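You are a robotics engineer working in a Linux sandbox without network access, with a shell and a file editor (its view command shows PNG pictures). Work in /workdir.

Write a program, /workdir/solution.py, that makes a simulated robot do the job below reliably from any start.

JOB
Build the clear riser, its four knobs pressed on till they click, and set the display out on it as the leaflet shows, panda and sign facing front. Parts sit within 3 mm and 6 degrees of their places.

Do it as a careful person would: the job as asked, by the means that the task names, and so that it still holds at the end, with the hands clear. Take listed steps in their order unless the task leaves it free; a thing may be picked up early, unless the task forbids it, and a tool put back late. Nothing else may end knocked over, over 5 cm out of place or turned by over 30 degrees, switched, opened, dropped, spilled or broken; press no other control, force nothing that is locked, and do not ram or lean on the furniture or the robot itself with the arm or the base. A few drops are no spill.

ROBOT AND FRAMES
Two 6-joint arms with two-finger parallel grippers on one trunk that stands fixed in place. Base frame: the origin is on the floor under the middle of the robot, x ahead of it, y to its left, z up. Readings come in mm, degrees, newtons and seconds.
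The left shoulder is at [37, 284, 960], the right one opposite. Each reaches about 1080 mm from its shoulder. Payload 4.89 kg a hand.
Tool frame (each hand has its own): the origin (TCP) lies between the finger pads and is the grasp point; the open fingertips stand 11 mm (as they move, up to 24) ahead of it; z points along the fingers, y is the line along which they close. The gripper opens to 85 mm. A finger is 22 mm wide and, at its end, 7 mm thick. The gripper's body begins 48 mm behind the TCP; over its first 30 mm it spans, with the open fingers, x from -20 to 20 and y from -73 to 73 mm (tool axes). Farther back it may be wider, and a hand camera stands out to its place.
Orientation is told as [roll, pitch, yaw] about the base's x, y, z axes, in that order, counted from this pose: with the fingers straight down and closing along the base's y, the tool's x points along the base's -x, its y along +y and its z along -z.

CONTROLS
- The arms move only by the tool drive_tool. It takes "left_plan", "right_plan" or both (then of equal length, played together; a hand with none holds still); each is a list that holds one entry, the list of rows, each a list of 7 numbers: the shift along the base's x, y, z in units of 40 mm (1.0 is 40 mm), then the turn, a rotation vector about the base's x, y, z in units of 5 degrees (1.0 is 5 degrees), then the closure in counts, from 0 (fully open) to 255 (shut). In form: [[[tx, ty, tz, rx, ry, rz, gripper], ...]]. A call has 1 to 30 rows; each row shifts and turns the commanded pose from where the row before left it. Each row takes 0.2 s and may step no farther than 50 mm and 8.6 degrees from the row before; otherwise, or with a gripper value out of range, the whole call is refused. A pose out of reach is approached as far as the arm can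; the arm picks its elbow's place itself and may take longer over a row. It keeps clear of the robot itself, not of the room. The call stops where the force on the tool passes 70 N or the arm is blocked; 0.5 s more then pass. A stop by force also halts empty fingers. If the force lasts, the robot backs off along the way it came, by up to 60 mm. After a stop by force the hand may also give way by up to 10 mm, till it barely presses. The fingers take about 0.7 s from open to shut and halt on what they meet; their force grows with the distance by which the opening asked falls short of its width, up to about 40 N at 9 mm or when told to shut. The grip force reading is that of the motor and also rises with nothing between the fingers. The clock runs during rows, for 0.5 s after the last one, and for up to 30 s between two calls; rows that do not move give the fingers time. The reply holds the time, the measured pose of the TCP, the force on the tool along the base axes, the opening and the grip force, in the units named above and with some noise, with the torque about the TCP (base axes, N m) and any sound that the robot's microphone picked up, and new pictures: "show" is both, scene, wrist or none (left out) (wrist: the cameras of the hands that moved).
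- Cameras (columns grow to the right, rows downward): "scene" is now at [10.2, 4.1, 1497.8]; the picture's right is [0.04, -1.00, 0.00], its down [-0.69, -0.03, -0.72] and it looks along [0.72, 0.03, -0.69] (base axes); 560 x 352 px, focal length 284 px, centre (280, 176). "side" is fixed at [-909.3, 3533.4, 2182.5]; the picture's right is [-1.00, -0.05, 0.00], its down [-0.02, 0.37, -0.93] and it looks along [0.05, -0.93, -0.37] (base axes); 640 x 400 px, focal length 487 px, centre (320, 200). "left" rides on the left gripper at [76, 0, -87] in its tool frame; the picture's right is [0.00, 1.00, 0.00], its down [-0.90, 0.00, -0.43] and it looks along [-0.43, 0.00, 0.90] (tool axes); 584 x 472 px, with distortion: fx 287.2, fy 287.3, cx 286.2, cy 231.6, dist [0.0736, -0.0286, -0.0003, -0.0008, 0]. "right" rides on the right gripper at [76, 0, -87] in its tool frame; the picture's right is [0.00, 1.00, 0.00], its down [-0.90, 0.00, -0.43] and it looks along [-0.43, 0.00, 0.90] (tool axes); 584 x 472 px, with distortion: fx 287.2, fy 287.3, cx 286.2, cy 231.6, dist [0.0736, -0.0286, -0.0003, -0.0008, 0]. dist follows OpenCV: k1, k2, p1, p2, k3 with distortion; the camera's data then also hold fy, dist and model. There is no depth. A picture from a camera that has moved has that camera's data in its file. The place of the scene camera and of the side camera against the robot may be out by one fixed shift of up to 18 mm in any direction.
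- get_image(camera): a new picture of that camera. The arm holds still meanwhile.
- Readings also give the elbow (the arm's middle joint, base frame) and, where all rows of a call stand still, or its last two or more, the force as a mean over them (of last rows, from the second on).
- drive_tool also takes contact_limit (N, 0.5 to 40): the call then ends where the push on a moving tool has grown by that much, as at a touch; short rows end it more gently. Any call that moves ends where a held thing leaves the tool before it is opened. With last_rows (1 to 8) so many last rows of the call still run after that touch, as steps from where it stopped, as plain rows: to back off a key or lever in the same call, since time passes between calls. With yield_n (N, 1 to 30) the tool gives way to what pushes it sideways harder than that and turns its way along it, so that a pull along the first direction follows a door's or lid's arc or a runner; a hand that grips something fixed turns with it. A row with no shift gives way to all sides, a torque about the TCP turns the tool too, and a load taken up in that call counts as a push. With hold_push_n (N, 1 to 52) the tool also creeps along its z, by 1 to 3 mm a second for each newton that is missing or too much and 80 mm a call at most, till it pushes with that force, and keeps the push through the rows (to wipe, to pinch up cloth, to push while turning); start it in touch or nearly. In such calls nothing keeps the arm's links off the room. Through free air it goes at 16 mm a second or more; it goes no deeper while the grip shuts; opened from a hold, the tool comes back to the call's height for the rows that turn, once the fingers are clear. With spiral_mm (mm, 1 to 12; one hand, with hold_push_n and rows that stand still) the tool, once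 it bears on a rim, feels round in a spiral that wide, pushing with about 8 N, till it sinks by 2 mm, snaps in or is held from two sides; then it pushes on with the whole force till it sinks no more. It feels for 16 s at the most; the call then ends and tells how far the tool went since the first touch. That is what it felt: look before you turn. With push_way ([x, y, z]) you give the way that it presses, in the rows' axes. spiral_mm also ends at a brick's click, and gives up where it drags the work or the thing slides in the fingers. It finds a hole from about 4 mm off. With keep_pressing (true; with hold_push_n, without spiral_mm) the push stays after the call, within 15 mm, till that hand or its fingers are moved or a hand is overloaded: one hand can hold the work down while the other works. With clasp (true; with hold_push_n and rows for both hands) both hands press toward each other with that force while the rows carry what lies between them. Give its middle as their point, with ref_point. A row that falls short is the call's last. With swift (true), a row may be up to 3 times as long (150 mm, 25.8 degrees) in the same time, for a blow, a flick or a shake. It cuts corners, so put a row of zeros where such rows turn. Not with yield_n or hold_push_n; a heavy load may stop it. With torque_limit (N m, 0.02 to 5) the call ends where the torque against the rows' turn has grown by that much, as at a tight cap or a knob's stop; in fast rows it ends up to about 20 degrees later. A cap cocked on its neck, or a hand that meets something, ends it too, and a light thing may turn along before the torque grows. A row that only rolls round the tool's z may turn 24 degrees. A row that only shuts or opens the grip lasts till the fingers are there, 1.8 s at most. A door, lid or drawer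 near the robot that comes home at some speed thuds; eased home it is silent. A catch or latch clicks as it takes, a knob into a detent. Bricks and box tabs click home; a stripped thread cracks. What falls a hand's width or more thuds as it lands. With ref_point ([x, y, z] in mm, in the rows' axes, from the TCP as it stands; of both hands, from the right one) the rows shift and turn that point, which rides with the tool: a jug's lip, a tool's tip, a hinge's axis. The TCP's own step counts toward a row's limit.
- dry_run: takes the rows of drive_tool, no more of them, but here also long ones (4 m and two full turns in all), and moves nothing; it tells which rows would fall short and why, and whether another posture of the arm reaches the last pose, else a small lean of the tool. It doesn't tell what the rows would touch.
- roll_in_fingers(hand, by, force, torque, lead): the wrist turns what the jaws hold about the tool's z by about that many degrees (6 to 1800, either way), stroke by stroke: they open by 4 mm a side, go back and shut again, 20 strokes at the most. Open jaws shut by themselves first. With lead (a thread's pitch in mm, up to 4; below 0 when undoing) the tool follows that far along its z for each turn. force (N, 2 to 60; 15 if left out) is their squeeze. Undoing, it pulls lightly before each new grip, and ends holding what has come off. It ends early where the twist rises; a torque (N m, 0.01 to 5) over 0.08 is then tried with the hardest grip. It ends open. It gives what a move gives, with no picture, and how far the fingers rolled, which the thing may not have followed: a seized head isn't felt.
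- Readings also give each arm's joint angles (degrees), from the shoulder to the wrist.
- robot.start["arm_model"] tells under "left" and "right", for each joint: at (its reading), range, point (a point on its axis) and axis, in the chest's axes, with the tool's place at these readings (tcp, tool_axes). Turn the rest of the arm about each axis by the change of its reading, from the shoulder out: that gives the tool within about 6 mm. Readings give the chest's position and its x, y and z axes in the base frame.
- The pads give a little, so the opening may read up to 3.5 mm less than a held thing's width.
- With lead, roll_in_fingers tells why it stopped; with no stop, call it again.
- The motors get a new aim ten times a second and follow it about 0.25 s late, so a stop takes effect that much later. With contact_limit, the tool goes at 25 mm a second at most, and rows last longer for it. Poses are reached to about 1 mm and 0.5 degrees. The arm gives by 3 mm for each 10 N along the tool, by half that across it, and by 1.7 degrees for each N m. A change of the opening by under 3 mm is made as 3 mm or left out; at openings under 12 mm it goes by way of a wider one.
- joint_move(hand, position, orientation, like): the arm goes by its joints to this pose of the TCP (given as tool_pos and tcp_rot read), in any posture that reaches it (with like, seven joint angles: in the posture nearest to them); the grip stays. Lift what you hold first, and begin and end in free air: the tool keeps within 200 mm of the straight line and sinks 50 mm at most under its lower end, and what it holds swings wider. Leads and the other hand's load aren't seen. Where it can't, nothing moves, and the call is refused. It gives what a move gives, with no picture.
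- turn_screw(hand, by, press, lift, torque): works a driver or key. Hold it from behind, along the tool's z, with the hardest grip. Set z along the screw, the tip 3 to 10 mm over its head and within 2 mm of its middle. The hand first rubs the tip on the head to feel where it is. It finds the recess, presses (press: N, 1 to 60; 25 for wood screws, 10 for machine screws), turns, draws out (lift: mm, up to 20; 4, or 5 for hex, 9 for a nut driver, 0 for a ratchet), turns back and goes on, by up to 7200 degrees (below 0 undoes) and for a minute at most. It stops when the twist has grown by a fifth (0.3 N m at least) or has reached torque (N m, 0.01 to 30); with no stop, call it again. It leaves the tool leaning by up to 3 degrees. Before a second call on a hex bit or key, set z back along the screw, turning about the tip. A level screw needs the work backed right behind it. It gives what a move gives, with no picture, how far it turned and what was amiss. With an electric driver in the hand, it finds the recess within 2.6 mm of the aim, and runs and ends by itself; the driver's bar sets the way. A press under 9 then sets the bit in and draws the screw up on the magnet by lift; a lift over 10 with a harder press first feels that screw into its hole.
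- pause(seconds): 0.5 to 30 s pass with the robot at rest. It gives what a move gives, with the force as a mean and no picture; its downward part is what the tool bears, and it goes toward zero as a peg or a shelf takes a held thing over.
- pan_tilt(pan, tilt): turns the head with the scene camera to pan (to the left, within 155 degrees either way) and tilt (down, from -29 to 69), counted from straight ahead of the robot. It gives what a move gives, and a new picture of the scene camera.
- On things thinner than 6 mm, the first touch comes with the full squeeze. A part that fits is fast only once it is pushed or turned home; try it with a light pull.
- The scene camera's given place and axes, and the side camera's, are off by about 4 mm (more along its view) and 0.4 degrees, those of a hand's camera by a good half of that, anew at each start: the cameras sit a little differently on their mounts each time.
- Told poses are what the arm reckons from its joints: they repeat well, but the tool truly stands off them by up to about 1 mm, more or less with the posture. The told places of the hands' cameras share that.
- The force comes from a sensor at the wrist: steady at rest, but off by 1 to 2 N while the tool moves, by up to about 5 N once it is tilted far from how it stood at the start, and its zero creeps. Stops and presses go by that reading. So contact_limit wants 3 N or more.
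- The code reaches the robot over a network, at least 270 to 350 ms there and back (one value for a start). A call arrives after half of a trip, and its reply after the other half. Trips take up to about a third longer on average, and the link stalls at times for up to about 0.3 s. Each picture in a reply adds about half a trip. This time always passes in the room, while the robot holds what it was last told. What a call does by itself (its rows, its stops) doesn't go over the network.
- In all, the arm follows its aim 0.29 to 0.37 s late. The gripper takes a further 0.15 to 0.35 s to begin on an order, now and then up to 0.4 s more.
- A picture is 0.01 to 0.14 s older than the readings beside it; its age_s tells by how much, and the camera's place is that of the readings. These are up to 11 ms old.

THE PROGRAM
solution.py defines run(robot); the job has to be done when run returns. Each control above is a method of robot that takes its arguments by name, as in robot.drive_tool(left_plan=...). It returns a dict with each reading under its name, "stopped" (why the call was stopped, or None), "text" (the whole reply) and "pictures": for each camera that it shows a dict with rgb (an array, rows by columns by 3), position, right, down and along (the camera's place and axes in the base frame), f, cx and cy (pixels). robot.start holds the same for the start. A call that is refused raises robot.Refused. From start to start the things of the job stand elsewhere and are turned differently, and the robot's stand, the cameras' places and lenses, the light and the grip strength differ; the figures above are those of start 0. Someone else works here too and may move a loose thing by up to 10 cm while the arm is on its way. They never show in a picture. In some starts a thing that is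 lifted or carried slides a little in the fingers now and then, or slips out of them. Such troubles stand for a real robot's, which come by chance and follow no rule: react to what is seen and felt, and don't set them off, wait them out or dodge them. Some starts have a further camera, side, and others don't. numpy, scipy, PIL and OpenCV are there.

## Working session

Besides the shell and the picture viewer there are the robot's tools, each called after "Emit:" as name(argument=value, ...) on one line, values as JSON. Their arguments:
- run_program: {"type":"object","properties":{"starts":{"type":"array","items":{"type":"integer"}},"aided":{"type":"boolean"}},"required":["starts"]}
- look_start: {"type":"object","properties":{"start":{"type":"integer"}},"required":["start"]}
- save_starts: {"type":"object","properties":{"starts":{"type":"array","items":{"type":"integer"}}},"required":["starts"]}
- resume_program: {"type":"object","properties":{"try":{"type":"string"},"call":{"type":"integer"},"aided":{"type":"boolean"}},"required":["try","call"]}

Start 0 reads:
t: 0.0
left_tool_pos: [644.0, 185.3, 1028.2]
left_tcp_rot: [0.0, 0.0, 0.0]
left_contact_force: [0.0, 0.0, 0.0]
left_wrist_torque: [0.0, 0.0, 0.0]
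left_grip_width: 85.3
left_grasp_force: 0.0
left_joint angles: [9.6, 18.4, 0.0, 85.3, 103.7, 90.0, 9.6]
left_elbow: [190.9, 390.9, 1363.2]
right_tool_pos: [555.8, -215.2, 1074.2]
right_tcp_rot: [-0.2, 0.0, 0.2]
right_contact_force: [0.0, 0.0, 0.0]
right_wrist_torque: [0.0, 0.0, 0.0]
right_grip_width: 85.3
right_grasp_force: 0.0
right_joint angles: [8.1, 4.5, 0.0, 95.3, 99.9, 90.2, 7.9]
right_elbow: [92.1, -408.0, 1384.2]
chest position: [-0.0, 0.0, 960.2]
chest axes: [[1.0, -0.0004, 0.0], [0.0004, 1.0, 0.0], [0.0, 0.0, 1.0]]
head pan, tilt: [2.4, 43.6]
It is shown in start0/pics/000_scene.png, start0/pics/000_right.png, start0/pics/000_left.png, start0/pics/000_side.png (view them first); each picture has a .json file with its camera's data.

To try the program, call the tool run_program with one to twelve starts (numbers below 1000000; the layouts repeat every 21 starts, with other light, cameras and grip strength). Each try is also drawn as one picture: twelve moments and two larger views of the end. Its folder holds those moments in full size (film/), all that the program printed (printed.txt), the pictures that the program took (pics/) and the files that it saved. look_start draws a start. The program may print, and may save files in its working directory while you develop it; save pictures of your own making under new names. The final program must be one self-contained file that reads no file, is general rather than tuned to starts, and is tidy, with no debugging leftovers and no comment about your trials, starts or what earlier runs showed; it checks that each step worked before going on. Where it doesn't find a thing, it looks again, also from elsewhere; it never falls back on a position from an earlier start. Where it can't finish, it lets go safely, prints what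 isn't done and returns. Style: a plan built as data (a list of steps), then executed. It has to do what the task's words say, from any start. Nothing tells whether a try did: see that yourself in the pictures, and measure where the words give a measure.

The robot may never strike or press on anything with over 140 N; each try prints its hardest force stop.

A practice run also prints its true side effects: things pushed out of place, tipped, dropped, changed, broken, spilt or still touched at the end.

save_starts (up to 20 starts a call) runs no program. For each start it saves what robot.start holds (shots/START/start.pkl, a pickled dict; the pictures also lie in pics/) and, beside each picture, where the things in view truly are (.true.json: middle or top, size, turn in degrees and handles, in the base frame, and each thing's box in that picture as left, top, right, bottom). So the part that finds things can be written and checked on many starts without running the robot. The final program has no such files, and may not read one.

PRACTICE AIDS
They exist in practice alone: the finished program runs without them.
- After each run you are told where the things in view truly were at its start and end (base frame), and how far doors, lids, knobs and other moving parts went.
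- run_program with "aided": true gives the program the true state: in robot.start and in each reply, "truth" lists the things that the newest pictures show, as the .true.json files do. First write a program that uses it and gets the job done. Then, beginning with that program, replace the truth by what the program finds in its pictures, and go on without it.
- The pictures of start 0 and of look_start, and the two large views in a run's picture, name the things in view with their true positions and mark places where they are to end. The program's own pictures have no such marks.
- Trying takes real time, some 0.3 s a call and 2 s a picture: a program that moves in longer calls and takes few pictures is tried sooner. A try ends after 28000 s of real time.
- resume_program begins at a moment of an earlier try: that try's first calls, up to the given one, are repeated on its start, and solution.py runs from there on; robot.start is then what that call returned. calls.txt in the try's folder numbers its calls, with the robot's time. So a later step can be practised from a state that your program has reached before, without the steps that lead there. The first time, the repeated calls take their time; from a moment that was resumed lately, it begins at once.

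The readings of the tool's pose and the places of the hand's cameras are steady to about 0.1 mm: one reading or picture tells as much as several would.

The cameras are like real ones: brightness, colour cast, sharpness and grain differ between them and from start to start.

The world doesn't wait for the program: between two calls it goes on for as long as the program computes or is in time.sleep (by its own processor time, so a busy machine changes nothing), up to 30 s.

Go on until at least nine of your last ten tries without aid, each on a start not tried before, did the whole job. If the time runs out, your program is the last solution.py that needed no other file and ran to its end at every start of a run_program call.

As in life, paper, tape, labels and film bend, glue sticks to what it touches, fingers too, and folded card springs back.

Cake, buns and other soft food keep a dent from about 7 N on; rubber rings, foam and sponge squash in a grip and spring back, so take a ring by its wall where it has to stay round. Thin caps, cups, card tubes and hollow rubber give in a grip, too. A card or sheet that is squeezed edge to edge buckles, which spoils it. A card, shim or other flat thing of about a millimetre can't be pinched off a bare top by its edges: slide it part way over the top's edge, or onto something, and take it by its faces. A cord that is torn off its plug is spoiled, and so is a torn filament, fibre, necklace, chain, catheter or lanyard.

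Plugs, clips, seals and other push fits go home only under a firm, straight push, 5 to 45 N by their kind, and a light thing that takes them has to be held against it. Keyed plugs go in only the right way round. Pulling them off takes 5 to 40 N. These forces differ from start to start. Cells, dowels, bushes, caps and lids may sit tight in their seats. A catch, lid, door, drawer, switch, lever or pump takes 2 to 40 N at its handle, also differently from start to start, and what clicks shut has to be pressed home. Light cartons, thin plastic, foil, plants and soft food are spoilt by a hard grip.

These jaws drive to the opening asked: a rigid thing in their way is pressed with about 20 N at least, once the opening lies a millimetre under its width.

```bash
cd /workdir; ls -laR . | head -50; cat start0/pics/*.json
```

```text
.:
total 16
drwxr-xr-x  4 agent agent 4096 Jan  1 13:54 .
drwxr-xr-x 22 root  root  4096 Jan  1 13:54 ..
drwxr-xr-x  2 agent agent 4096 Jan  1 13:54 pics
drwxr-xr-x  3 agent agent 4096 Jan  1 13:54 start0

./pics:
total 8
drwxr-xr-x 2 agent agent 4096 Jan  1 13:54 .
drwxr-xr-x 4 agent agent 4096 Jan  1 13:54 ..

./start0:
total 12
drwxr-xr-x 3 agent agent 4096 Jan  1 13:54 .
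drwxr-xr-x 4 agent agent 4096 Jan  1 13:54 ..
drwxr-xr-x 2 agent agent 4096 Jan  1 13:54 pics

./start0/pics:
total 1324
drwxr-xr-x 2 agent agent   4096 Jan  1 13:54 .
drwxr-xr-x 3 agent agent   4096 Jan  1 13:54 ..
-rw-r--r-- 1 agent agent    270 Jan  1  1970 000_left.json
-rw-r--r-- 1 agent agent 355815 Jan  1  1970 000_left.png
-rw-r--r-- 1 agent agent    276 Jan  1  1970 000_right.json
-rw-r--r-- 1 agent agent 338208 Jan  1  1970 000_right.png
-rw-r--r-- 1 agent agent    193 Jan  1  1970 000_scene.json
-rw-r--r-- 1 agent agent 298185 Jan  1  1970 000_scene.png
-rw-r--r-- 1 agent agent    199 Jan  1  1970 000_side.json
-rw-r--r-- 1 agent agent 335690 Jan  1  1970 000_side.png
{"position": [568.0, 185.8, 1115.5], "right": [0.0005, 1.0, -0.0], "down": [0.903, -0.0004, 0.4295], "along": [0.4295, -0.0003, -0.903], "f": 287.2, "cx": 286.2, "cy": 231.6, "fy": 287.3, "dist": [0.0736, -0.0286, -0.0003, -0.0008, 0], "model": "radial", "age_s": 0.034}{"position": [480.1, -215.0, 1160.8], "right": [-0.0028, 1.0, -0.0031], "down": [0.9029, 0.0039, 0.4298], "along": [0.4298, -0.0016, -0.9029], "f": 287.2, "cx": 286.2, "cy": 231.6, "fy": 287.3, "dist": [0.0736, -0.0286, -0.0003, -0.0008, 0], "model": "radial", "age_s": 0.042}{"position": [10.2, 4.1, 1497.8], "right": [0.0418, -0.9991, 0.0], "down": [-0.6889, -0.0288, -0.7243], "along": [0.7236, 0.0303, -0.6895], "f": 283.5, "cx": 280.0, "cy": 176.0, "age_s": 0.043}{"position": [-909.3, 3533.4, 2182.5], "right": [-0.9988, -0.0486, 0.0], "down": [-0.0181, 0.3717, -0.9282], "along": [0.0451, -0.9271, -0.3721], "f": 486.8, "cx": 320.0, "cy": 200.0, "age_s": 0.094}
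```

View /workdir/start0/pics/000_scene.png

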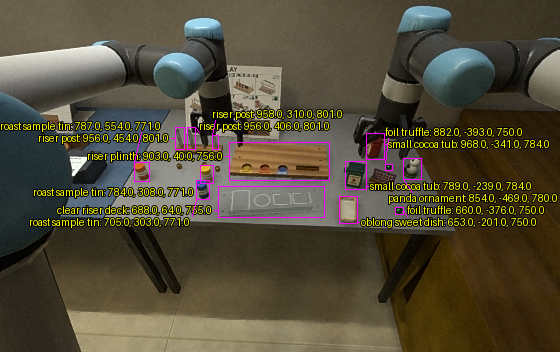

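View /workdir/start0/pics/000_right.png

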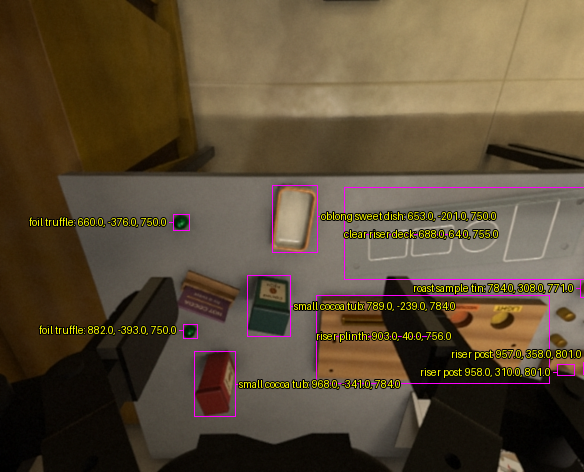

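View /workdir/start0/pics/000_left.png

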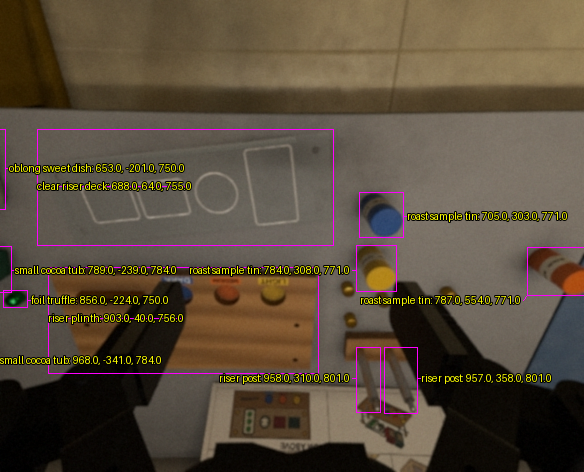

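View /workdir/start0/pics/000_side.png

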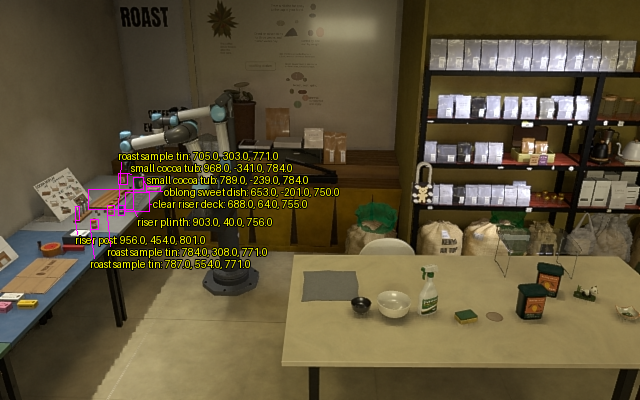

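Emit:
save_starts(starts=[0,1,2,3,4,5,6,7,8,9,10,11,12,13,14,15,16,17,18,19])

```text
shots/0: start.pkl, pics/000_scene.true.json, pics/000_right.true.json, pics/000_left.true.json, pics/000_side.true.json
shots/1: start.pkl, pics/000_scene.true.json, pics/000_right.true.json, pics/000_left.true.json, pics/000_side.true.json
shots/2: start.pkl, pics/000_scene.true.json, pics/000_right.true.json, pics/000_left.true.json, pics/000_side.true.json
shots/3: start.pkl, pics/000_scene.true.json, pics/000_right.true.json, pics/000_left.true.json, pics/000_side.true.json
shots/4: start.pkl, pics/000_scene.true.json, pics/000_right.true.json, pics/000_left.true.json, pics/000_side.true.json
shots/5: start.pkl, pics/000_scene.true.json, pics/000_right.true.json, pics/000_left.true.json, pics/000_side.true.json
shots/6: start.pkl, pics/000_scene.true.json, pics/000_right.true.json, pics/000_left.true.json, pics/000_side.true.json
shots/7: start.pkl, pics/000_scene.true.json, pics/000_right.true.json, pics/000_left.true.json, pics/000_side.true.json
shots/8: start.pkl, pics/000_scene.true.json, pics/000_right.true.json, pics/000_left.true.json, pics/000_side.true.json
shots/9: start.pkl, pics/000_scene.true.json, pics/000_right.true.json, pics/000_left.true.json, pics/000_side.true.json
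shots/10: start.pkl, pics/000_scene.true.json, pics/000_right.true.json, pics/000_left.true.json, pics/000_side.true.json
shots/11: start.pkl, pics/000_scene.true.json, pics/000_right.true.json, pics/000_left.true.json, pics/000_side.true.json
shots/12: start.pkl, pics/000_scene.true.json, pics/000_right.true.json, pics/000_left.true.json, pics/000_side.true.json
shots/13: start.pkl, pics/000_scene.true.json, pics/000_right.true.json, pics/000_left.true.json, pics/000_side.true.json
shots/14: start.pkl, pics/000_scene.true.json, pics/000_right.true.json, pics/000_left.true.json, pics/000_side.true.json
shots/15: start.pkl, pics/000_scene.true.json, pics/000_right.true.json, pics/000_left.true.json, pics/000_side.true.json
shots/16: start.pkl, pics/000_scene.true.json, pics/000_right.true.json, pics/000_left.true.json, pics/000_side.true.json
shots/17: start.pkl, pics/000_scene.true.json, pics/000_right.true.json, pics/000_left.true.json, pics/000_side.true.json
shots/18: start.pkl, pics/000_scene.true.json, pics/000_right.true.json, pics/000_left.true.json, pics/000_side.true.json
shots/19: start.pkl, pics/000_scene.true.json, pics/000_right.true.json, pics/000_left.true.json, pics/000_side.true.json
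```

```bash
cd /workdir; ls -R shots | head -40; cat shots/0/pics/*scene*.true.json; nproc; free -g; python -V; python -c "import cv2,scipy,numpy;print(cv2.__version__,scipy.__version__,numpy.__version__)"; pip list 2>/dev/null
```

```text
shots:
0
1
10
11
12
13
14
15
16
17
18
19
2
3
4
5
6
7
8
9

shots/0:
pics
start.pkl

shots/0/pics:
000_left.json
000_left.png
000_left.true.json
000_right.json
000_right.png
000_right.true.json
000_scene.json
000_scene.png
000_scene.true.json
000_side.json
000_side.png
000_side.true.json

{"time_s": 0.0, "things": [{"name": "riser plinth", "centre": [903.0, 40.0, 756.0], "size": [380.0, 190.0, 32.0], "yaw": -91.0, "tilt": 0, "foot_top_z": [740.0, 772.0], "box": [229, 142, 329, 180]}, {"name": "riser post", "centre": [956.0, 454.0, 801.0], "size": [15.0, 15.0, 113.0], "yaw": -89.0, "tilt": 0, "foot_top_z": [745.0, 858.0], "box": [175, 127, 184, 149]}, {"name": "riser post", "centre": [956.0, 406.0, 801.0], "size": [15.0, 15.0, 113.0], "yaw": -89.0, "tilt": 0, "foot_top_z": [745.0, 858.0], "box": [187, 127, 195, 149]}, {"name": "riser post", "centre": [957.0, 358.0, 801.0], "size": [15.0, 15.0, 113.0], "yaw": -89.0, "tilt": 0, "foot_top_z": [745.0, 858.0]}, {"name": "riser post", "centre": [958.0, 310.0, 801.0], "size": [15.0, 15.0, 113.0], "yaw": -89.0, "tilt": 0, "foot_top_z": [745.0, 858.0], "box": [212, 135, 218, 149]}, {"name": "clear riser deck", "centre": [688.0, 64.0, 755.0], "size": [360.0, 115.0, 30.0], "yaw": 97.0, "tilt": 0, "foot_top_z": [740.0, 770.0], "box": [218, 186, 324, 217]}, {"name": "small cocoa tub", "centre": [789.0, -239.0, 784.0], "size": [58.0, 46.0, 88.0], "yaw": -104.0, "tilt": 0, "foot_top_z": [740.0, 828.0], "box": [345, 161, 366, 189]}, {"name": "small cocoa tub", "centre": [968.0, -341.0, 784.0], "size":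 [58.0, 46.0, 88.0], "yaw": 11.0, "tilt": 0, "foot_top_z": [740.0, 828.0], "box": [366, 133, 384, 159]}, {"name": "panda ornament", "centre": [854.0, -469.0, 780.0], "size": [52.0, 52.0, 80.0], "yaw": 110.0, "tilt": 0, "foot_top_z": [740.0, 820.0], "box": [403, 158, 421, 179]}, {"name": "oblong sweet dish", "centre": [653.0, -201.0, 750.0], "size": [56.0, 102.0, 20.0], "yaw": 82.0, "tilt": 0, "foot_top_z": [740.0, 760.0], "box": [339, 196, 357, 223]}, {"name": "foil truffle", "centre": [660.0, -376.0, 750.0], "size": [22.0, 22.0, 20.0], "yaw": 139.0, "tilt": 0, "foot_top_z": [740.0, 759.0], "box": [395, 207, 403, 214]}, {"name": "foil truffle", "centre": [856.0, -224.0, 750.0], "size": [22.0, 22.0, 20.0], "yaw": 96.0, "tilt": 0, "foot_top_z": [740.0, 759.0]}, {"name": "foil truffle", "centre": [882.0, -393.0, 750.0], "size": [22.0, 22.0, 20.0], "yaw": -79.0, "tilt": 0, "foot_top_z": [740.0, 759.0], "box": [385, 164, 392, 170]}, {"name": "roast sample tin", "centre": [784.0, 308.0, 771.0], "size": [37.0, 37.0, 62.0], "yaw": -175.0, "tilt": 0, "foot_top_z": [740.0, 802.0], "box": [200, 165, 213, 183]}, {"name": "roast sample tin", "centre": [787.0, 554.0, 771.0], "size": [37.0, 37.0, 62.0], "yaw": 82.0, "tilt": 0, "foot_top_z": [740.0, 802.0], "box": [134, 162, 149, 181]}, {"name": "roast sample tin", "centre": [705.0, 303.0, 771.0], "size": [37.0, 37.0, 62.0], "yaw": 136.0, "tilt": 0, "foot_top_z": [740.0, 802.0], "box": [196, 180, 209, 199]}]}2
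               total        used        free      shared  buff/cache   available
Mem:               3           0           3           0           0           3
Swap:              0           0           0
Python 3.13.15
4.12.0 1.16.1 2.3.5
```

```bash
cd /workdir; cat > dump.py <<'E'
import json,sys,glob,pickle
for s in map(int,sys.argv[1:]):
    print('==',s)
    seen={}
    for f in sorted(glob.glob(f'shots/{s}/pics/*.true.json')):
        d=json.load(open(f))
        for k in d:
            if k not in('time_s','things'): print(k,d[k])
        for t in d['things']:
            key=(t['name'],tuple(t['centre']))
            seen[key]=t
    for k in sorted(seen):
        t=seen[k]; print({a:b for a,b in t.items() if a!='box'})
E
python dump.py 0 1 2; python -c "
import pickle
d=pickle.load(open('shots/0/start.pkl','rb'))
for k,v in d.items():
    if k=='pictures':
        for c,p in v.items(): print(c,{a:(b if a!='rgb' else b.shape) for a,b in p.items()})
    else: print(k,v)
"
```

```text
== 0
{'name': 'clear riser deck', 'centre': [688.0, 64.0, 755.0], 'size': [360.0, 115.0, 30.0], 'yaw': 97.0, 'tilt': 0, 'foot_top_z': [740.0, 770.0]}
{'name': 'foil truffle', 'centre': [660.0, -376.0, 750.0], 'size': [22.0, 22.0, 20.0], 'yaw': 139.0, 'tilt': 0, 'foot_top_z': [740.0, 759.0]}
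{'name': 'foil truffle', 'centre': [856.0, -224.0, 750.0], 'size': [22.0, 22.0, 20.0], 'yaw': 96.0, 'tilt': 0, 'foot_top_z': [740.0, 759.0]}
{'name': 'foil truffle', 'centre': [882.0, -393.0, 750.0], 'size': [22.0, 22.0, 20.0], 'yaw': -79.0, 'tilt': 0, 'foot_top_z': [740.0, 759.0]}
{'name': 'oblong sweet dish', 'centre': [653.0, -201.0, 750.0], 'size': [56.0, 102.0, 20.0], 'yaw': 82.0, 'tilt': 0, 'foot_top_z': [740.0, 760.0]}
{'name': 'panda ornament', 'centre': [854.0, -469.0, 780.0], 'size': [52.0, 52.0, 80.0], 'yaw': 110.0, 'tilt': 0, 'foot_top_z': [740.0, 820.0]}
{'name': 'riser plinth', 'centre': [903.0, 40.0, 756.0], 'size': [380.0, 190.0, 32.0], 'yaw': -91.0, 'tilt': 0, 'foot_top_z': [740.0, 772.0]}
{'name': 'riser post', 'centre': [956.0, 406.0, 801.0], 'size': [15.0, 15.0, 113.0], 'yaw': -89.0, 'tilt': 0, 'foot_top_z': [745.0, 858.0]}
{'name': 'riser post', 'centre': [956.0, 454.0, 801.0], 'size': [15.0, 15.0, 113.0], 'yaw': -89.0, 'tilt': 0, 'foot_top_z': [745.0, 858.0]}
{'name': 'riser post', 'centre': [957.0, 358.0, 801.0], 'size': [15.0, 15.0, 113.0], 'yaw': -89.0, 'tilt': 0, 'foot_top_z': [745.0, 858.0]}
{'name': 'riser post', 'centre': [958.0, 310.0, 801.0], 'size': [15.0, 15.0, 113.0], 'yaw': -89.0, 'tilt': 0, 'foot_top_z': [745.0, 858.0]}
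{'name': 'roast sample tin', 'centre': [705.0, 303.0, 771.0], 'size': [37.0, 37.0, 62.0], 'yaw': 136.0, 'tilt': 0, 'foot_top_z': [740.0, 802.0]}
{'name': 'roast sample tin', 'centre': [784.0, 308.0, 771.0], 'size': [37.0, 37.0, 62.0], 'yaw': -175.0, 'tilt': 0, 'foot_top_z': [740.0, 802.0]}
{'name': 'roast sample tin', 'centre': [787.0, 554.0, 771.0], 'size': [37.0, 37.0, 62.0], 'yaw': 82.0, 'tilt': 0, 'foot_top_z': [740.0, 802.0]}
{'name': 'small cocoa tub', 'centre': [789.0, -239.0, 784.0], 'size': [58.0, 46.0, 88.0], 'yaw': -104.0, 'tilt': 0, 'foot_top_z': [740.0, 828.0]}
{'name': 'small cocoa tub', 'centre': [968.0, -341.0, 784.0], 'size': [58.0, 46.0, 88.0], 'yaw': 11.0, 'tilt': 0, 'foot_top_z': [740.0, 828.0]}
== 1
{'name': 'clear riser deck', 'centre': [689.0, 26.0, 755.0], 'size': [360.0, 115.0, 30.0], 'yaw': -93.0, 'tilt': 0, 'foot_top_z': [740.0, 770.0]}
{'name': 'foil truffle', 'centre': [627.0, -301.0, 750.0], 'size': [22.0, 22.0, 20.0], 'yaw': -73.0, 'tilt': 0, 'foot_top_z': [740.0, 759.0]}
{'name': 'foil truffle', 'centre': [723.0, -460.0, 750.0], 'size': [22.0, 22.0, 20.0], 'yaw': -142.0, 'tilt': 0, 'foot_top_z': [740.0, 759.0]}
{'name': 'foil truffle', 'centre': [983.0, -298.0, 750.0], 'size': [22.0, 22.0, 20.0], 'yaw': -39.0, 'tilt': 0, 'foot_top_z': [740.0, 759.0]}
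{'name': 'oblong sweet dish', 'centre': [816.0, -251.0, 750.0], 'size': [56.0, 102.0, 20.0], 'yaw': -90.0, 'tilt': 0, 'foot_top_z': [740.0, 760.0]}
{'name': 'panda ornament', 'centre': [674.0, -206.0, 780.0], 'size': [52.0, 52.0, 80.0], 'yaw': -101.0, 'tilt': 0, 'foot_top_z': [740.0, 820.0]}
{'name': 'riser plinth', 'centre': [876.0, 27.0, 756.0], 'size': [380.0, 190.0, 32.0], 'yaw': -90.0, 'tilt': 0, 'foot_top_z': [740.0, 772.0]}
{'name': 'riser post', 'centre': [938.0, 331.0, 801.0], 'size': [15.0, 15.0, 113.0], 'yaw': -90.0, 'tilt': 0, 'foot_top_z': [745.0, 858.0]}
{'name': 'riser post', 'centre': [938.0, 379.0, 801.0], 'size': [15.0, 15.0, 113.0], 'yaw': -90.0, 'tilt': 0, 'foot_top_z': [745.0, 858.0]}
{'name': 'riser post', 'centre': [939.0, 427.0, 801.0], 'size': [15.0, 15.0, 113.0], 'yaw': -90.0, 'tilt': 0, 'foot_top_z': [745.0, 858.0]}
{'name': 'riser post', 'centre': [939.0, 475.0, 801.0], 'size': [15.0, 15.0, 113.0], 'yaw': -90.0, 'tilt': 0, 'foot_top_z': [745.0, 858.0]}
{'name': 'roast sample tin', 'centre': [747.0, 532.0, 771.0], 'size': [37.0, 37.0, 62.0], 'yaw': -28.0, 'tilt': 0, 'foot_top_z': [740.0, 802.0]}
{'name': 'roast sample tin', 'centre': [765.0, 286.0, 771.0], 'size': [37.0, 37.0, 62.0], 'yaw': 31.0, 'tilt': 0, 'foot_top_z': [740.0, 802.0]}
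{'name': 'roast sample tin', 'centre': [848.0, 566.0, 771.0], 'size': [37.0, 37.0, 62.0], 'yaw': 125.0, 'tilt': 0, 'foot_top_z': [740.0, 802.0]}
{'name': 'small cocoa tub', 'centre': [816.0, -359.0, 784.0], 'size': [58.0, 46.0, 88.0], 'yaw': 62.0, 'tilt': 0, 'foot_top_z': [740.0, 828.0]}
{'name': 'small cocoa tub', 'centre': [920.0, -256.0, 784.0], 'size': [58.0, 46.0, 88.0], 'yaw': -78.0, 'tilt': 0, 'foot_top_z': [740.0, 828.0]}
== 2
{'name': 'clear riser deck', 'centre': [684.0, -63.0, 755.0], 'size': [360.0, 115.0, 30.0], 'yaw': -95.0, 'tilt': 0, 'foot_top_z': [740.0, 770.0]}
{'name': 'foil truffle', 'centre': [662.0, -339.0, 750.0], 'size': [22.0, 22.0, 20.0], 'yaw': 154.0, 'tilt': 0, 'foot_top_z': [740.0, 759.0]}
{'name': 'foil truffle', 'centre': [755.0, -348.0, 750.0], 'size': [22.0, 22.0, 20.0], 'yaw': -39.0, 'tilt': 0, 'foot_top_z': [740.0, 759.0]}
{'name': 'foil truffle', 'centre': [866.0, -547.0, 750.0], 'size': [22.0, 22.0, 20.0], 'yaw': -105.0, 'tilt': 0, 'foot_top_z': [740.0, 759.0]}
{'name': 'oblong sweet dish', 'centre': [1026.0, -314.0, 750.0], 'size': [56.0, 102.0, 20.0], 'yaw': 87.0, 'tilt': 0, 'foot_top_z': [740.0, 760.0]}
{'name': 'panda ornament', 'centre': [822.0, -323.0, 780.0], 'size': [52.0, 52.0, 80.0], 'yaw': 153.0, 'tilt': 0, 'foot_top_z': [740.0, 820.0]}
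{'name': 'riser plinth', 'centre': [886.0, -51.0, 756.0], 'size': [380.0, 190.0, 32.0], 'yaw': -95.0, 'tilt': 0, 'foot_top_z': [740.0, 772.0]}
{'name': 'riser post', 'centre': [924.0, 331.0, 801.0], 'size': [15.0, 15.0, 113.0], 'yaw': -86.0, 'tilt': 0, 'foot_top_z': [745.0, 858.0]}
{'name': 'riser post', 'centre': [927.0, 283.0, 801.0], 'size': [15.0, 15.0, 113.0], 'yaw': -86.0, 'tilt': 0, 'foot_top_z': [745.0, 858.0]}
{'name': 'riser post', 'centre': [930.0, 235.0, 801.0], 'size': [15.0, 15.0, 113.0], 'yaw': -86.0, 'tilt': 0, 'foot_top_z': [745.0, 858.0]}
{'name': 'riser post', 'centre': [933.0, 187.0, 801.0], 'size': [15.0, 15.0, 113.0], 'yaw': -86.0, 'tilt': 0, 'foot_top_z': [745.0, 858.0]}
{'name': 'roast sample tin', 'centre': [681.0, 217.0, 771.0], 'size': [37.0, 37.0, 62.0], 'yaw': -125.0, 'tilt': 0, 'foot_top_z': [740.0, 802.0]}
{'name': 'roast sample tin', 'centre': [774.0, 209.0, 771.0], 'size': [37.0, 37.0, 62.0], 'yaw': 160.0, 'tilt': 0, 'foot_top_z': [740.0, 802.0]}
{'name': 'roast sample tin', 'centre': [940.0, 420.0, 771.0], 'size': [37.0, 37.0, 62.0], 'yaw': 119.0, 'tilt': 0, 'foot_top_z': [740.0, 802.0]}
{'name': 'small cocoa tub', 'centre': [868.0, -457.0, 784.0], 'size': [58.0, 46.0, 88.0], 'yaw': 138.0, 'tilt': 0, 'foot_top_z': [740.0, 828.0]}
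{'name': 'small cocoa tub', 'centre': [1133.0, -289.0, 784.0], 'size': [58.0, 46.0, 88.0], 'yaw': 85.0, 'tilt': 0, 'foot_top_z': [740.0, 828.0]}
stopped None
text t: 0.0
left_tool_pos: [644.0, 185.3, 1028.2]
left_tcp_rot: [0.0, 0.0, 0.0]
left_contact_force: [0.0, 0.0, 0.0]
left_wrist_torque: [0.0, 0.0, 0.0]
left_grip_width: 85.3
left_grasp_force: 0.0
left_joint angles: [9.6, 18.4, 0.0, 85.3, 103.7, 90.0, 9.6]
left_elbow: [190.9, 390.9, 1363.2]
right_tool_pos: [555.8, -215.2, 1074.2]
right_tcp_rot: [-0.2, 0.0, 0.2]
right_contact_force: [0.0, 0.0, 0.0]
right_wrist_torque: [0.0, 0.0, 0.0]
right_grip_width: 85.3
right_grasp_force: 0.0
right_joint angles: [8.1, 4.5, 0.0, 95.3, 99.9, 90.2, 7.9]
right_elbow: [92.1, -408.0, 1384.2]
chest position: [-0.0, 0.0, 960.2]
chest axes: [[1.0, -0.0004, 0.0], [0.0004, 1.0, 0.0], [0.0, 0.0, 1.0]]
head pan, tilt: [2.4, 43.6]
t 0.0
left_tool_pos [644.0, 185.3, 1028.2]
left_tcp_rot [0.0, 0.0, 0.0]
left_contact_force [0.0, 0.0, 0.0]
left_wrist_torque [0.0, 0.0, 0.0]
left_grip_width 85.3
left_grasp_force 0.0
left_joint angles [9.6, 18.4, 0.0, 85.3, 103.7, 90.0, 9.6]
left_elbow [190.9, 390.9, 1363.2]
right_tool_pos [555.8, -215.2, 1074.2]
right_tcp_rot [-0.2, 0.0, 0.2]
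right_contact_force [0.0, 0.0, 0.0]
right_wrist_torque [0.0, 0.0, 0.0]
right_grip_width 85.3
right_grasp_force 0.0
right_joint angles [8.1, 4.5, 0.0, 95.3, 99.9, 90.2, 7.9]
right_elbow [92.1, -408.0, 1384.2]
chest position [-0.0, 0.0, 960.2]
chest axes [[1.0, -0.0004, 0.0], [0.0004, 1.0, 0.0], [0.0, 0.0, 1.0]]
head pan, tilt [2.4, 43.6]
scene {'position': array([  10.2,    4.1, 1497.8]), 'right': array([ 0.0418, -0.9991,  0.    ]), 'down': array([-0.6889, -0.0288, -0.7243]), 'along': array([ 0.7236,  0.0303, -0.6895]), 'f': 283.5, 'cx': 280.0, 'cy': 176.0, 'age_s': 0.043, 'rgb': (352, 560, 3)}
right {'position': array([ 480.1, -215. , 1160.8]), 'right': array([-0.0028,  1.    , -0.0031]), 'down': array([0.9029, 0.0039, 0.4298]), 'along': array([ 0.4298, -0.0016, -0.9029]), 'f': 287.2, 'cx': 286.2, 'cy': 231.6, 'fy': 287.3, 'dist': array([ 0.0736, -0.0286, -0.0003, -0.0008,  0.    ]), 'model': 'radial', 'age_s': 0.042, 'rgb': (472, 584, 3)}
left {'position': array([ 568. ,  185.8, 1115.5]), 'right': array([ 5.e-04,  1.e+00, -0.e+00]), 'down': array([ 9.030e-01, -4.000e-04,  4.295e-01]), 'along': array([ 4.295e-01, -3.000e-04, -9.030e-01]), 'f': 287.2, 'cx': 286.2, 'cy': 231.6, 'fy': 287.3, 'dist': array([ 0.0736, -0.0286, -0.0003, -0.0008,  0.    ]), 'model': 'radial', 'age_s': 0.034, 'rgb': (472, 584, 3)}
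side {'position': array([-909.3, 3533.4, 2182.5]), 'right': array([-0.9988, -0.0486,  0.    ]), 'down': array([-0.0181,  0.3717, -0.9282]), 'along': array([ 0.0451, -0.9271, -0.3721]), 'f': 486.8, 'cx': 320.0, 'cy': 200.0, 'age_s': 0.094, 'rgb': (400, 640, 3)}
arm_model {'left': {'at': [9.58, 18.39, 0.0, 85.32, 103.71, 89.99, 9.56], 'range': [[-170.0, 170.0], [-95.0, 112.0], [0.0, 0.0], [2.0, 164.0], [-66.0, 273.0], [-170.0, 170.0], [-175.0, 175.0]], 'point': [[60.0, 420.0, 0.0], [37.0, 283.9, 0.0], [37.0, 283.9, 0.0], [191.1, 390.8, 403.3], [566.6, 327.4, 310.3], [545.5, 202.2, 310.3], [644.1, 185.5, 210.3]], 'axis': [[0.0, 0.0, -1.0], [0.1664, 0.9861, 0.0], [0.0, 0.0, 0.0], [0.1664, 0.9861, 0.0], [-0.1664, -0.9861, 0.0], [0.9861, -0.1664, -0.0001], [0.0001, 0.0002, 1.0]], 'slides': [False, False, False, False, False, False, False], 'tcp': [644.0, 185.5, 68.3], 'tool_axes': [[-1.0, 0.0003, 0.0001], [0.0003, 1.0, -0.0002], [-0.0001, -0.0002, -1.0]]}, 'right': {'at': [8.07, 4.55, 0.0, 95.34, 99.86, 90.18, 7.9], 'range': [[-170.0, 170.0], [-95.0, 112.0], [0.0, 0.0], [2.0, 164.0], [-66.0, 273.0], [-170.0, 170.0], [-175.0, 175.0]], 'point': [[60.0, -420.0, 0.0], [40.6, -283.4, 0.0], [40.6, -283.4, 0.0], [92.4, -408.3, 423.7], [474.7, -354.1, 356.4], [456.9, -228.4, 356.4], [555.9, -214.6, 256.3]], 'axis': [[0.0, 0.0, 1.0], [-0.1404, 0.9901, 0.0], [0.0, 0.0, 0.0], [-0.1404, 0.9901, 0.0], [0.1404, -0.9901, 0.0], [-0.9901, -0.1404, 0.0004], [0.0, -0.0031, -1.0]], 'slides': [False, False, False, False, False, False, False], 'tcp': [555.9, -215.1, 114.3], 'tool_axes': [[-1.0, -0.0031, 0.0], [-0.0031, 1.0, -0.0031], [0.0, -0.0031, -1.0]]}}
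```

```bash
cd /workdir; mkdir -p v; python -c "
import cv2,numpy as np
ims=[cv2.imread(f'shots/{s}/pics/000_scene.png') for s in range(20)]
print([i.shape for i in ims])
for k in range(0,20,6):
    g=[cv2.resize(i,(840,528),interpolation=cv2.INTER_CUBIC) for i in ims[k:k+6]]
    while len(g)<6:g.append(g[0]*0)
    cv2.imwrite(f'v/sc{k}.png',np.vstack([np.hstack(g[i:i+2]) for i in (0,2,4)]))
"
```

```text
[(352, 560, 3), (352, 560, 3), (352, 560, 3), (352, 560, 3), (352, 560, 3), (352, 560, 3), (352, 560, 3), (352, 560, 3), (352, 560, 3), (352, 560, 3), (352, 560, 3), (352, 560, 3), (352, 560, 3), (352, 560, 3), (352, 560, 3), (352, 560, 3), (352, 560, 3), (352, 560, 3), (352, 560, 3), (352, 560, 3)]
```

View /workdir/v/sc0.png

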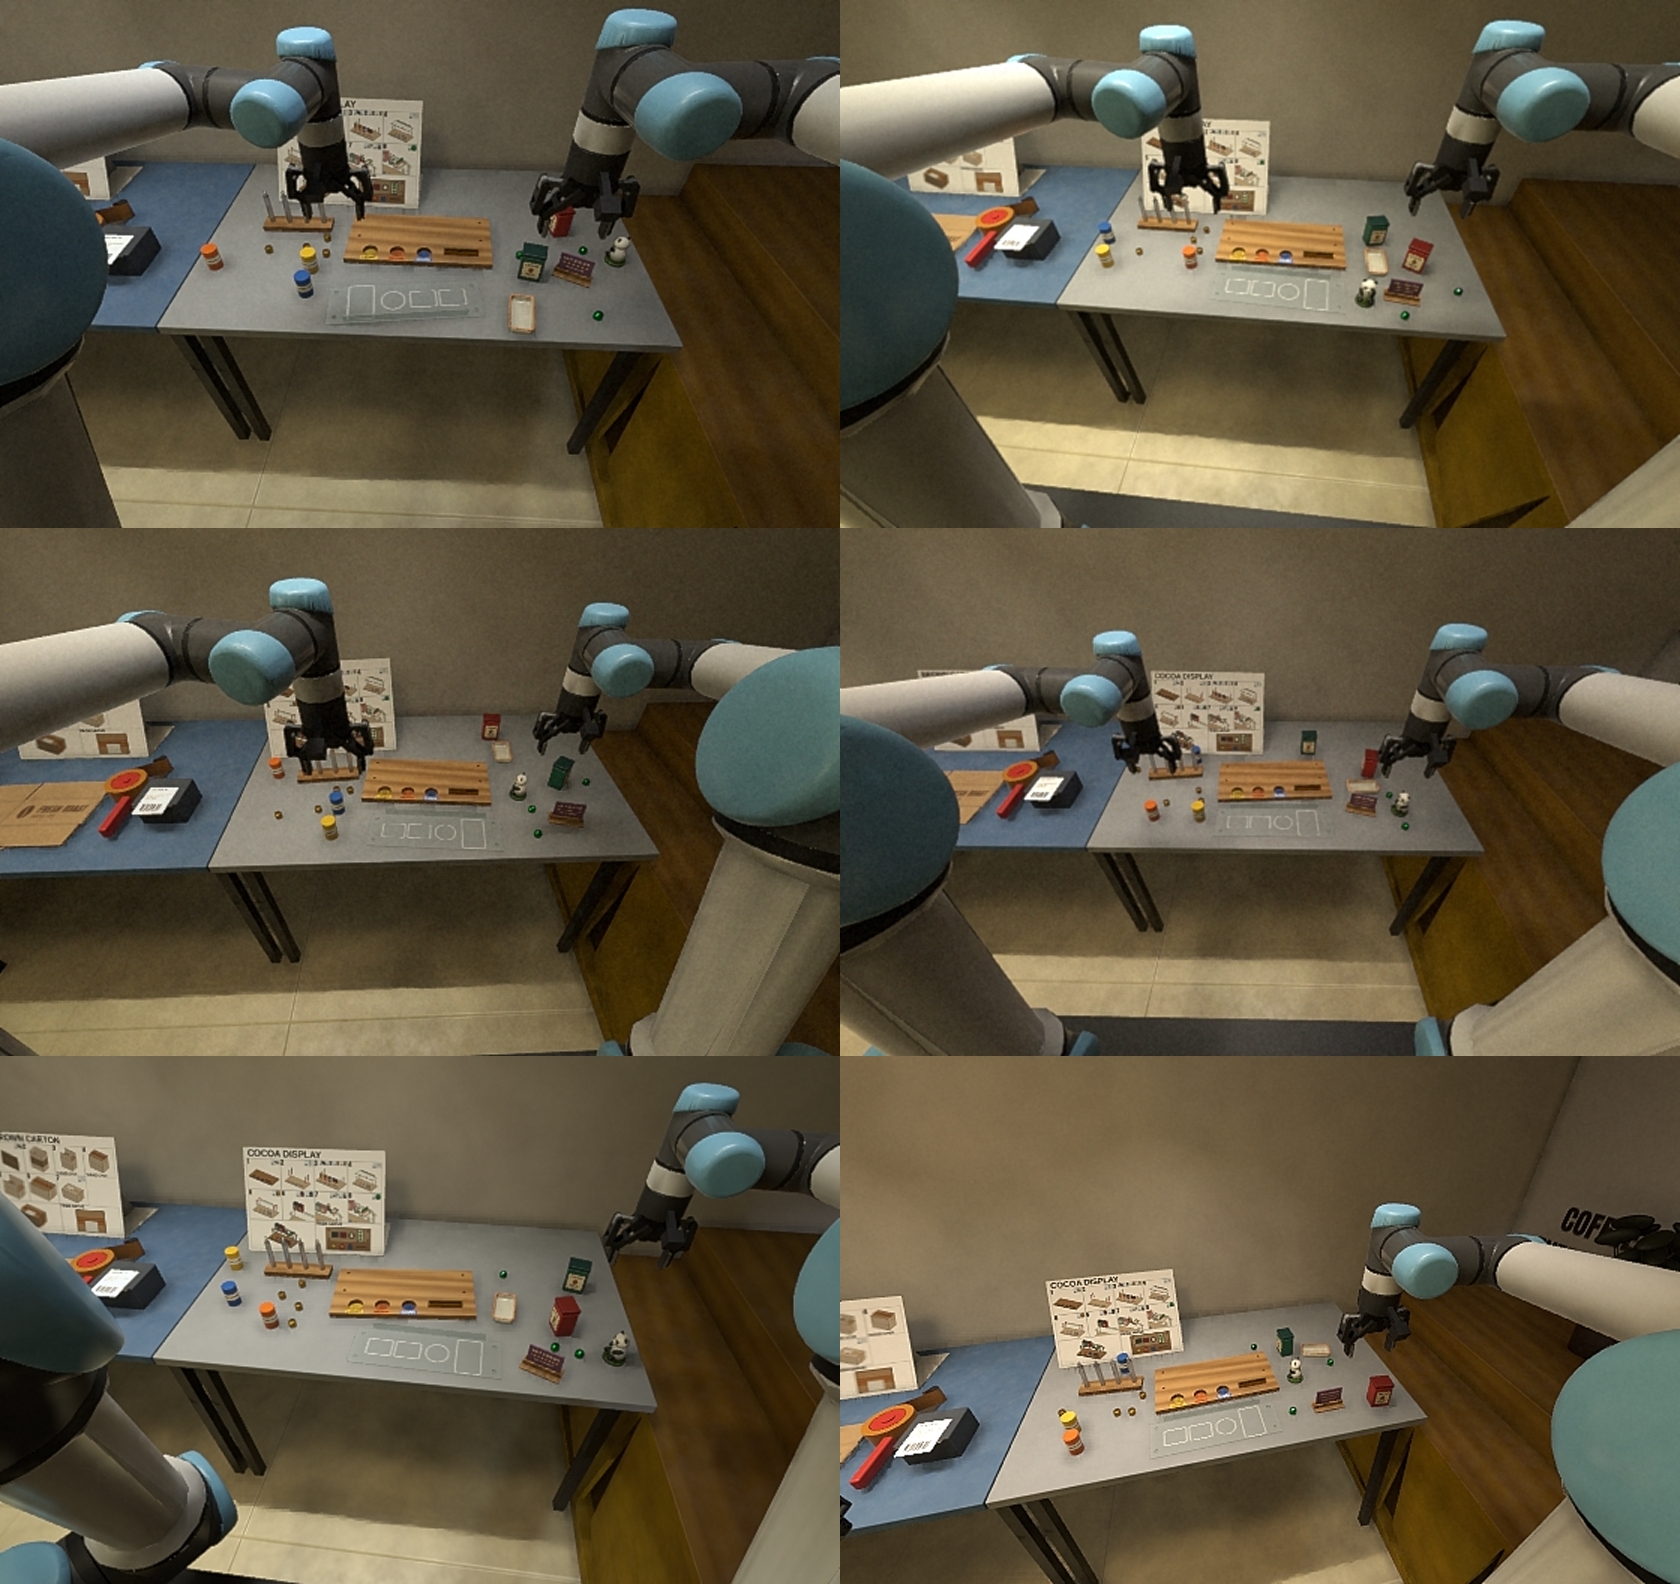

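```bash
cd /workdir; python -c "
import cv2,numpy as np
a=cv2.imread('shots/0/pics/000_left.png');b=cv2.imread('shots/0/pics/000_right.png')
cv2.imwrite('v/a.png',cv2.resize(np.hstack([b,a]),None,fx=1.6,fy=1.6,interpolation=cv2.INTER_CUBIC))
"
```

```text
(no output)
```

View /workdir/v/a.png

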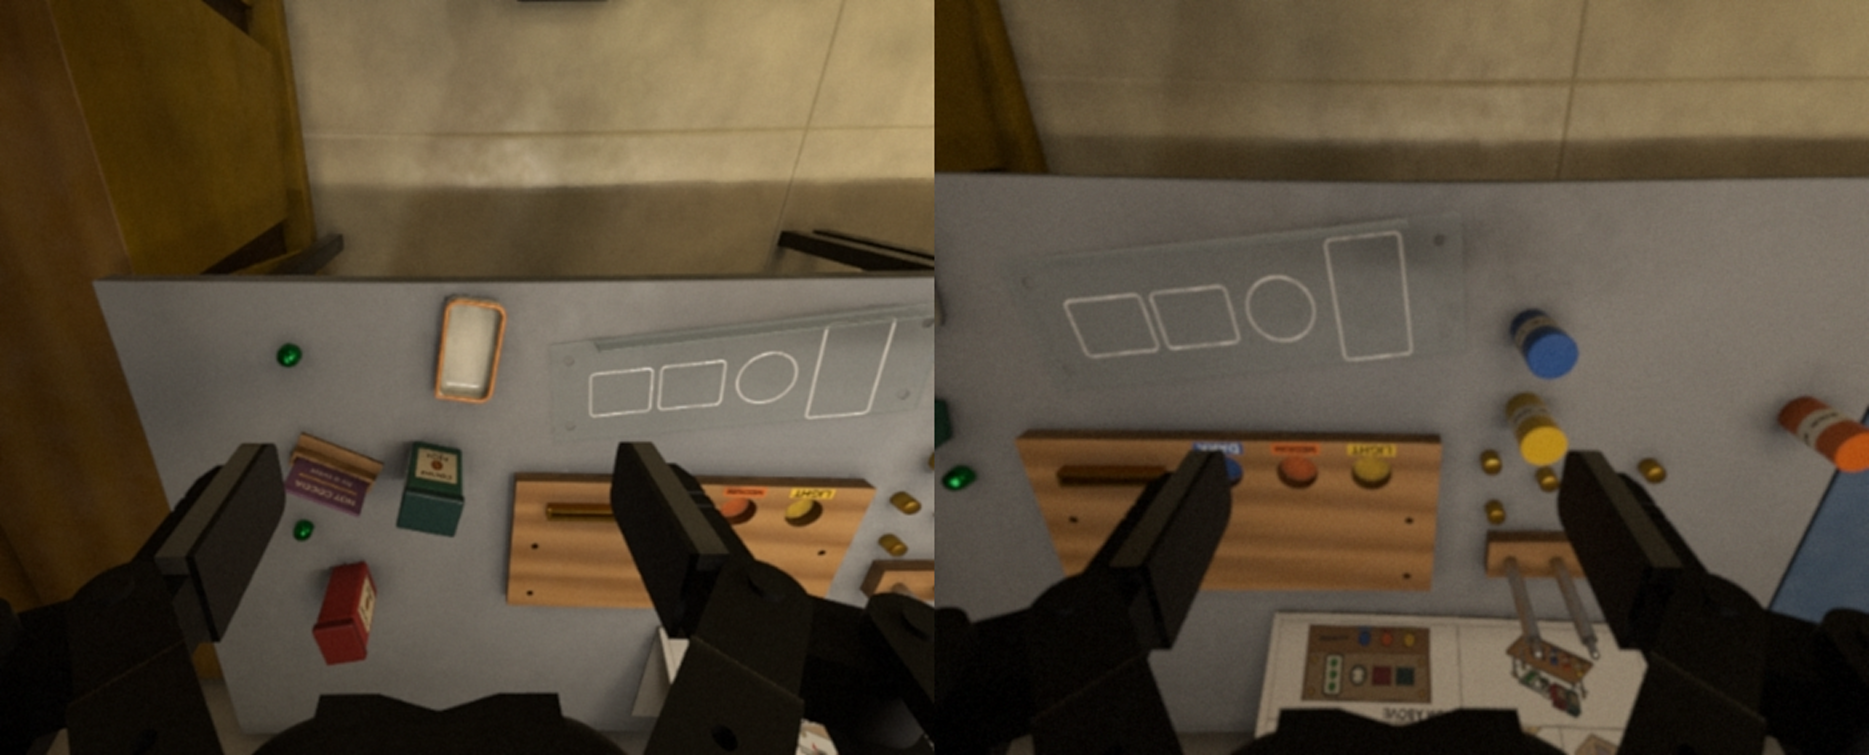

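```bash
cd /workdir; cat > base.py <<'E'
import numpy as np, cv2, pickle
from scipy.spatial.transform import Rotation as Rot
R0=np.diag([-1.,1.,-1.])
def rpy(r,p,y): return Rot.from_euler('xyz',[r,p,y],degrees=True).as_matrix()@R0
def torpy(R): return Rot.from_matrix(R@R0).as_euler('xyz',degrees=True)
class Bot:
    def __init__(s,robot):
        s.r=robot; s.last=robot.start; s.grip={'left':0,'right':0}; s.n=0
    def pose(s,h):
        return np.array(s.last[h+'_tool_pos'],float), rpy(*s.last[h+'_tcp_rot'])
    def move(s,h,p=None,R=None,grip=None,step=45,ang=8,**kw):
        p0,Ra=s.pose(h)
        p=p0 if p is None else np.array(p,float)
        R=Ra if R is None else R
        if grip is not None: s.grip[h]=grip
        rv=Rot.from_matrix(R@Ra.T).as_rotvec(degrees=True)
        n=max(1,int(np.ceil(max(np.linalg.norm(p-p0)/step,np.linalg.norm(rv)/ang))))
        row=list((p-p0)/n/40)+list(rv/n/5)+[s.grip[h]]
        while n>0:
            k=min(n,30); n-=k
            s.last=s.r.drive_tool(**{h+'_plan':[[row]*k]},**kw)
            if s.last['stopped']: print('stopped',s.last['stopped']); break
        return s.last
    def pic(s,c,name=None):
        r=s.r.get_image(camera=c)
        p=r['pictures'][c]
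        if name: pickle.dump((p,r.get('truth'),{k:v for k,v in r.items() if k!='pictures'}),open(name+'.pkl','wb'))
        return p
E
cat > e1.py <<'E'
def run(robot):
    b=Bot(robot)
    print(robot.start.get('truth'))
    b.move('right',[600,-350,1100],rpy(0,0,0))
    for i,(p,a) in enumerate([([900,200,1050],(0,-30,0)),([980,200,1020],(0,-45,0)),([1000,130,1040],(0,-45,0)),([1000,270,1040],(0,-45,0)),([1000,270,960],(0,-45,0)),([1000,130,960],(0,-45,0)),([1000,130,900],(0,-40,0))]):
        r=b.move('left',p,rpy(*a),contact_limit=None) if False else b.move('left',p,rpy(*a))
        print(r['text'])
        b.pic('left',f'leaf{i}')
E
cat base.py e1.py > solution.py
python -c "
import pickle,numpy as np
d=pickle.load(open('shots/0/start.pkl','rb'))
p=d['pictures']['scene']
def ray(u,v): return p['along']+p['right']*(u-p['cx'])/p['f']+p['down']*(v-p['cy'])/p['f']
for u,v in [(187,135),(280,139)]:
    r=ray(u,v);print(p['position']+r*(740-p['position'][2])/r[2])
r=ray(282,67)
for x in (1100,1150,1200,1250): print(p['position']+r*(x-p['position'][0])/r[0])
"
```

```text
[1059.282277    473.50375167  740.        ]
[1046.34773348   47.47980402  740.        ]
[1100.           41.93217014 1044.77832187]
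[1150.           43.66790927 1023.99369725]
[1200.           45.4036484  1003.20907264]
[1250.           47.13938754  982.42444802]
```

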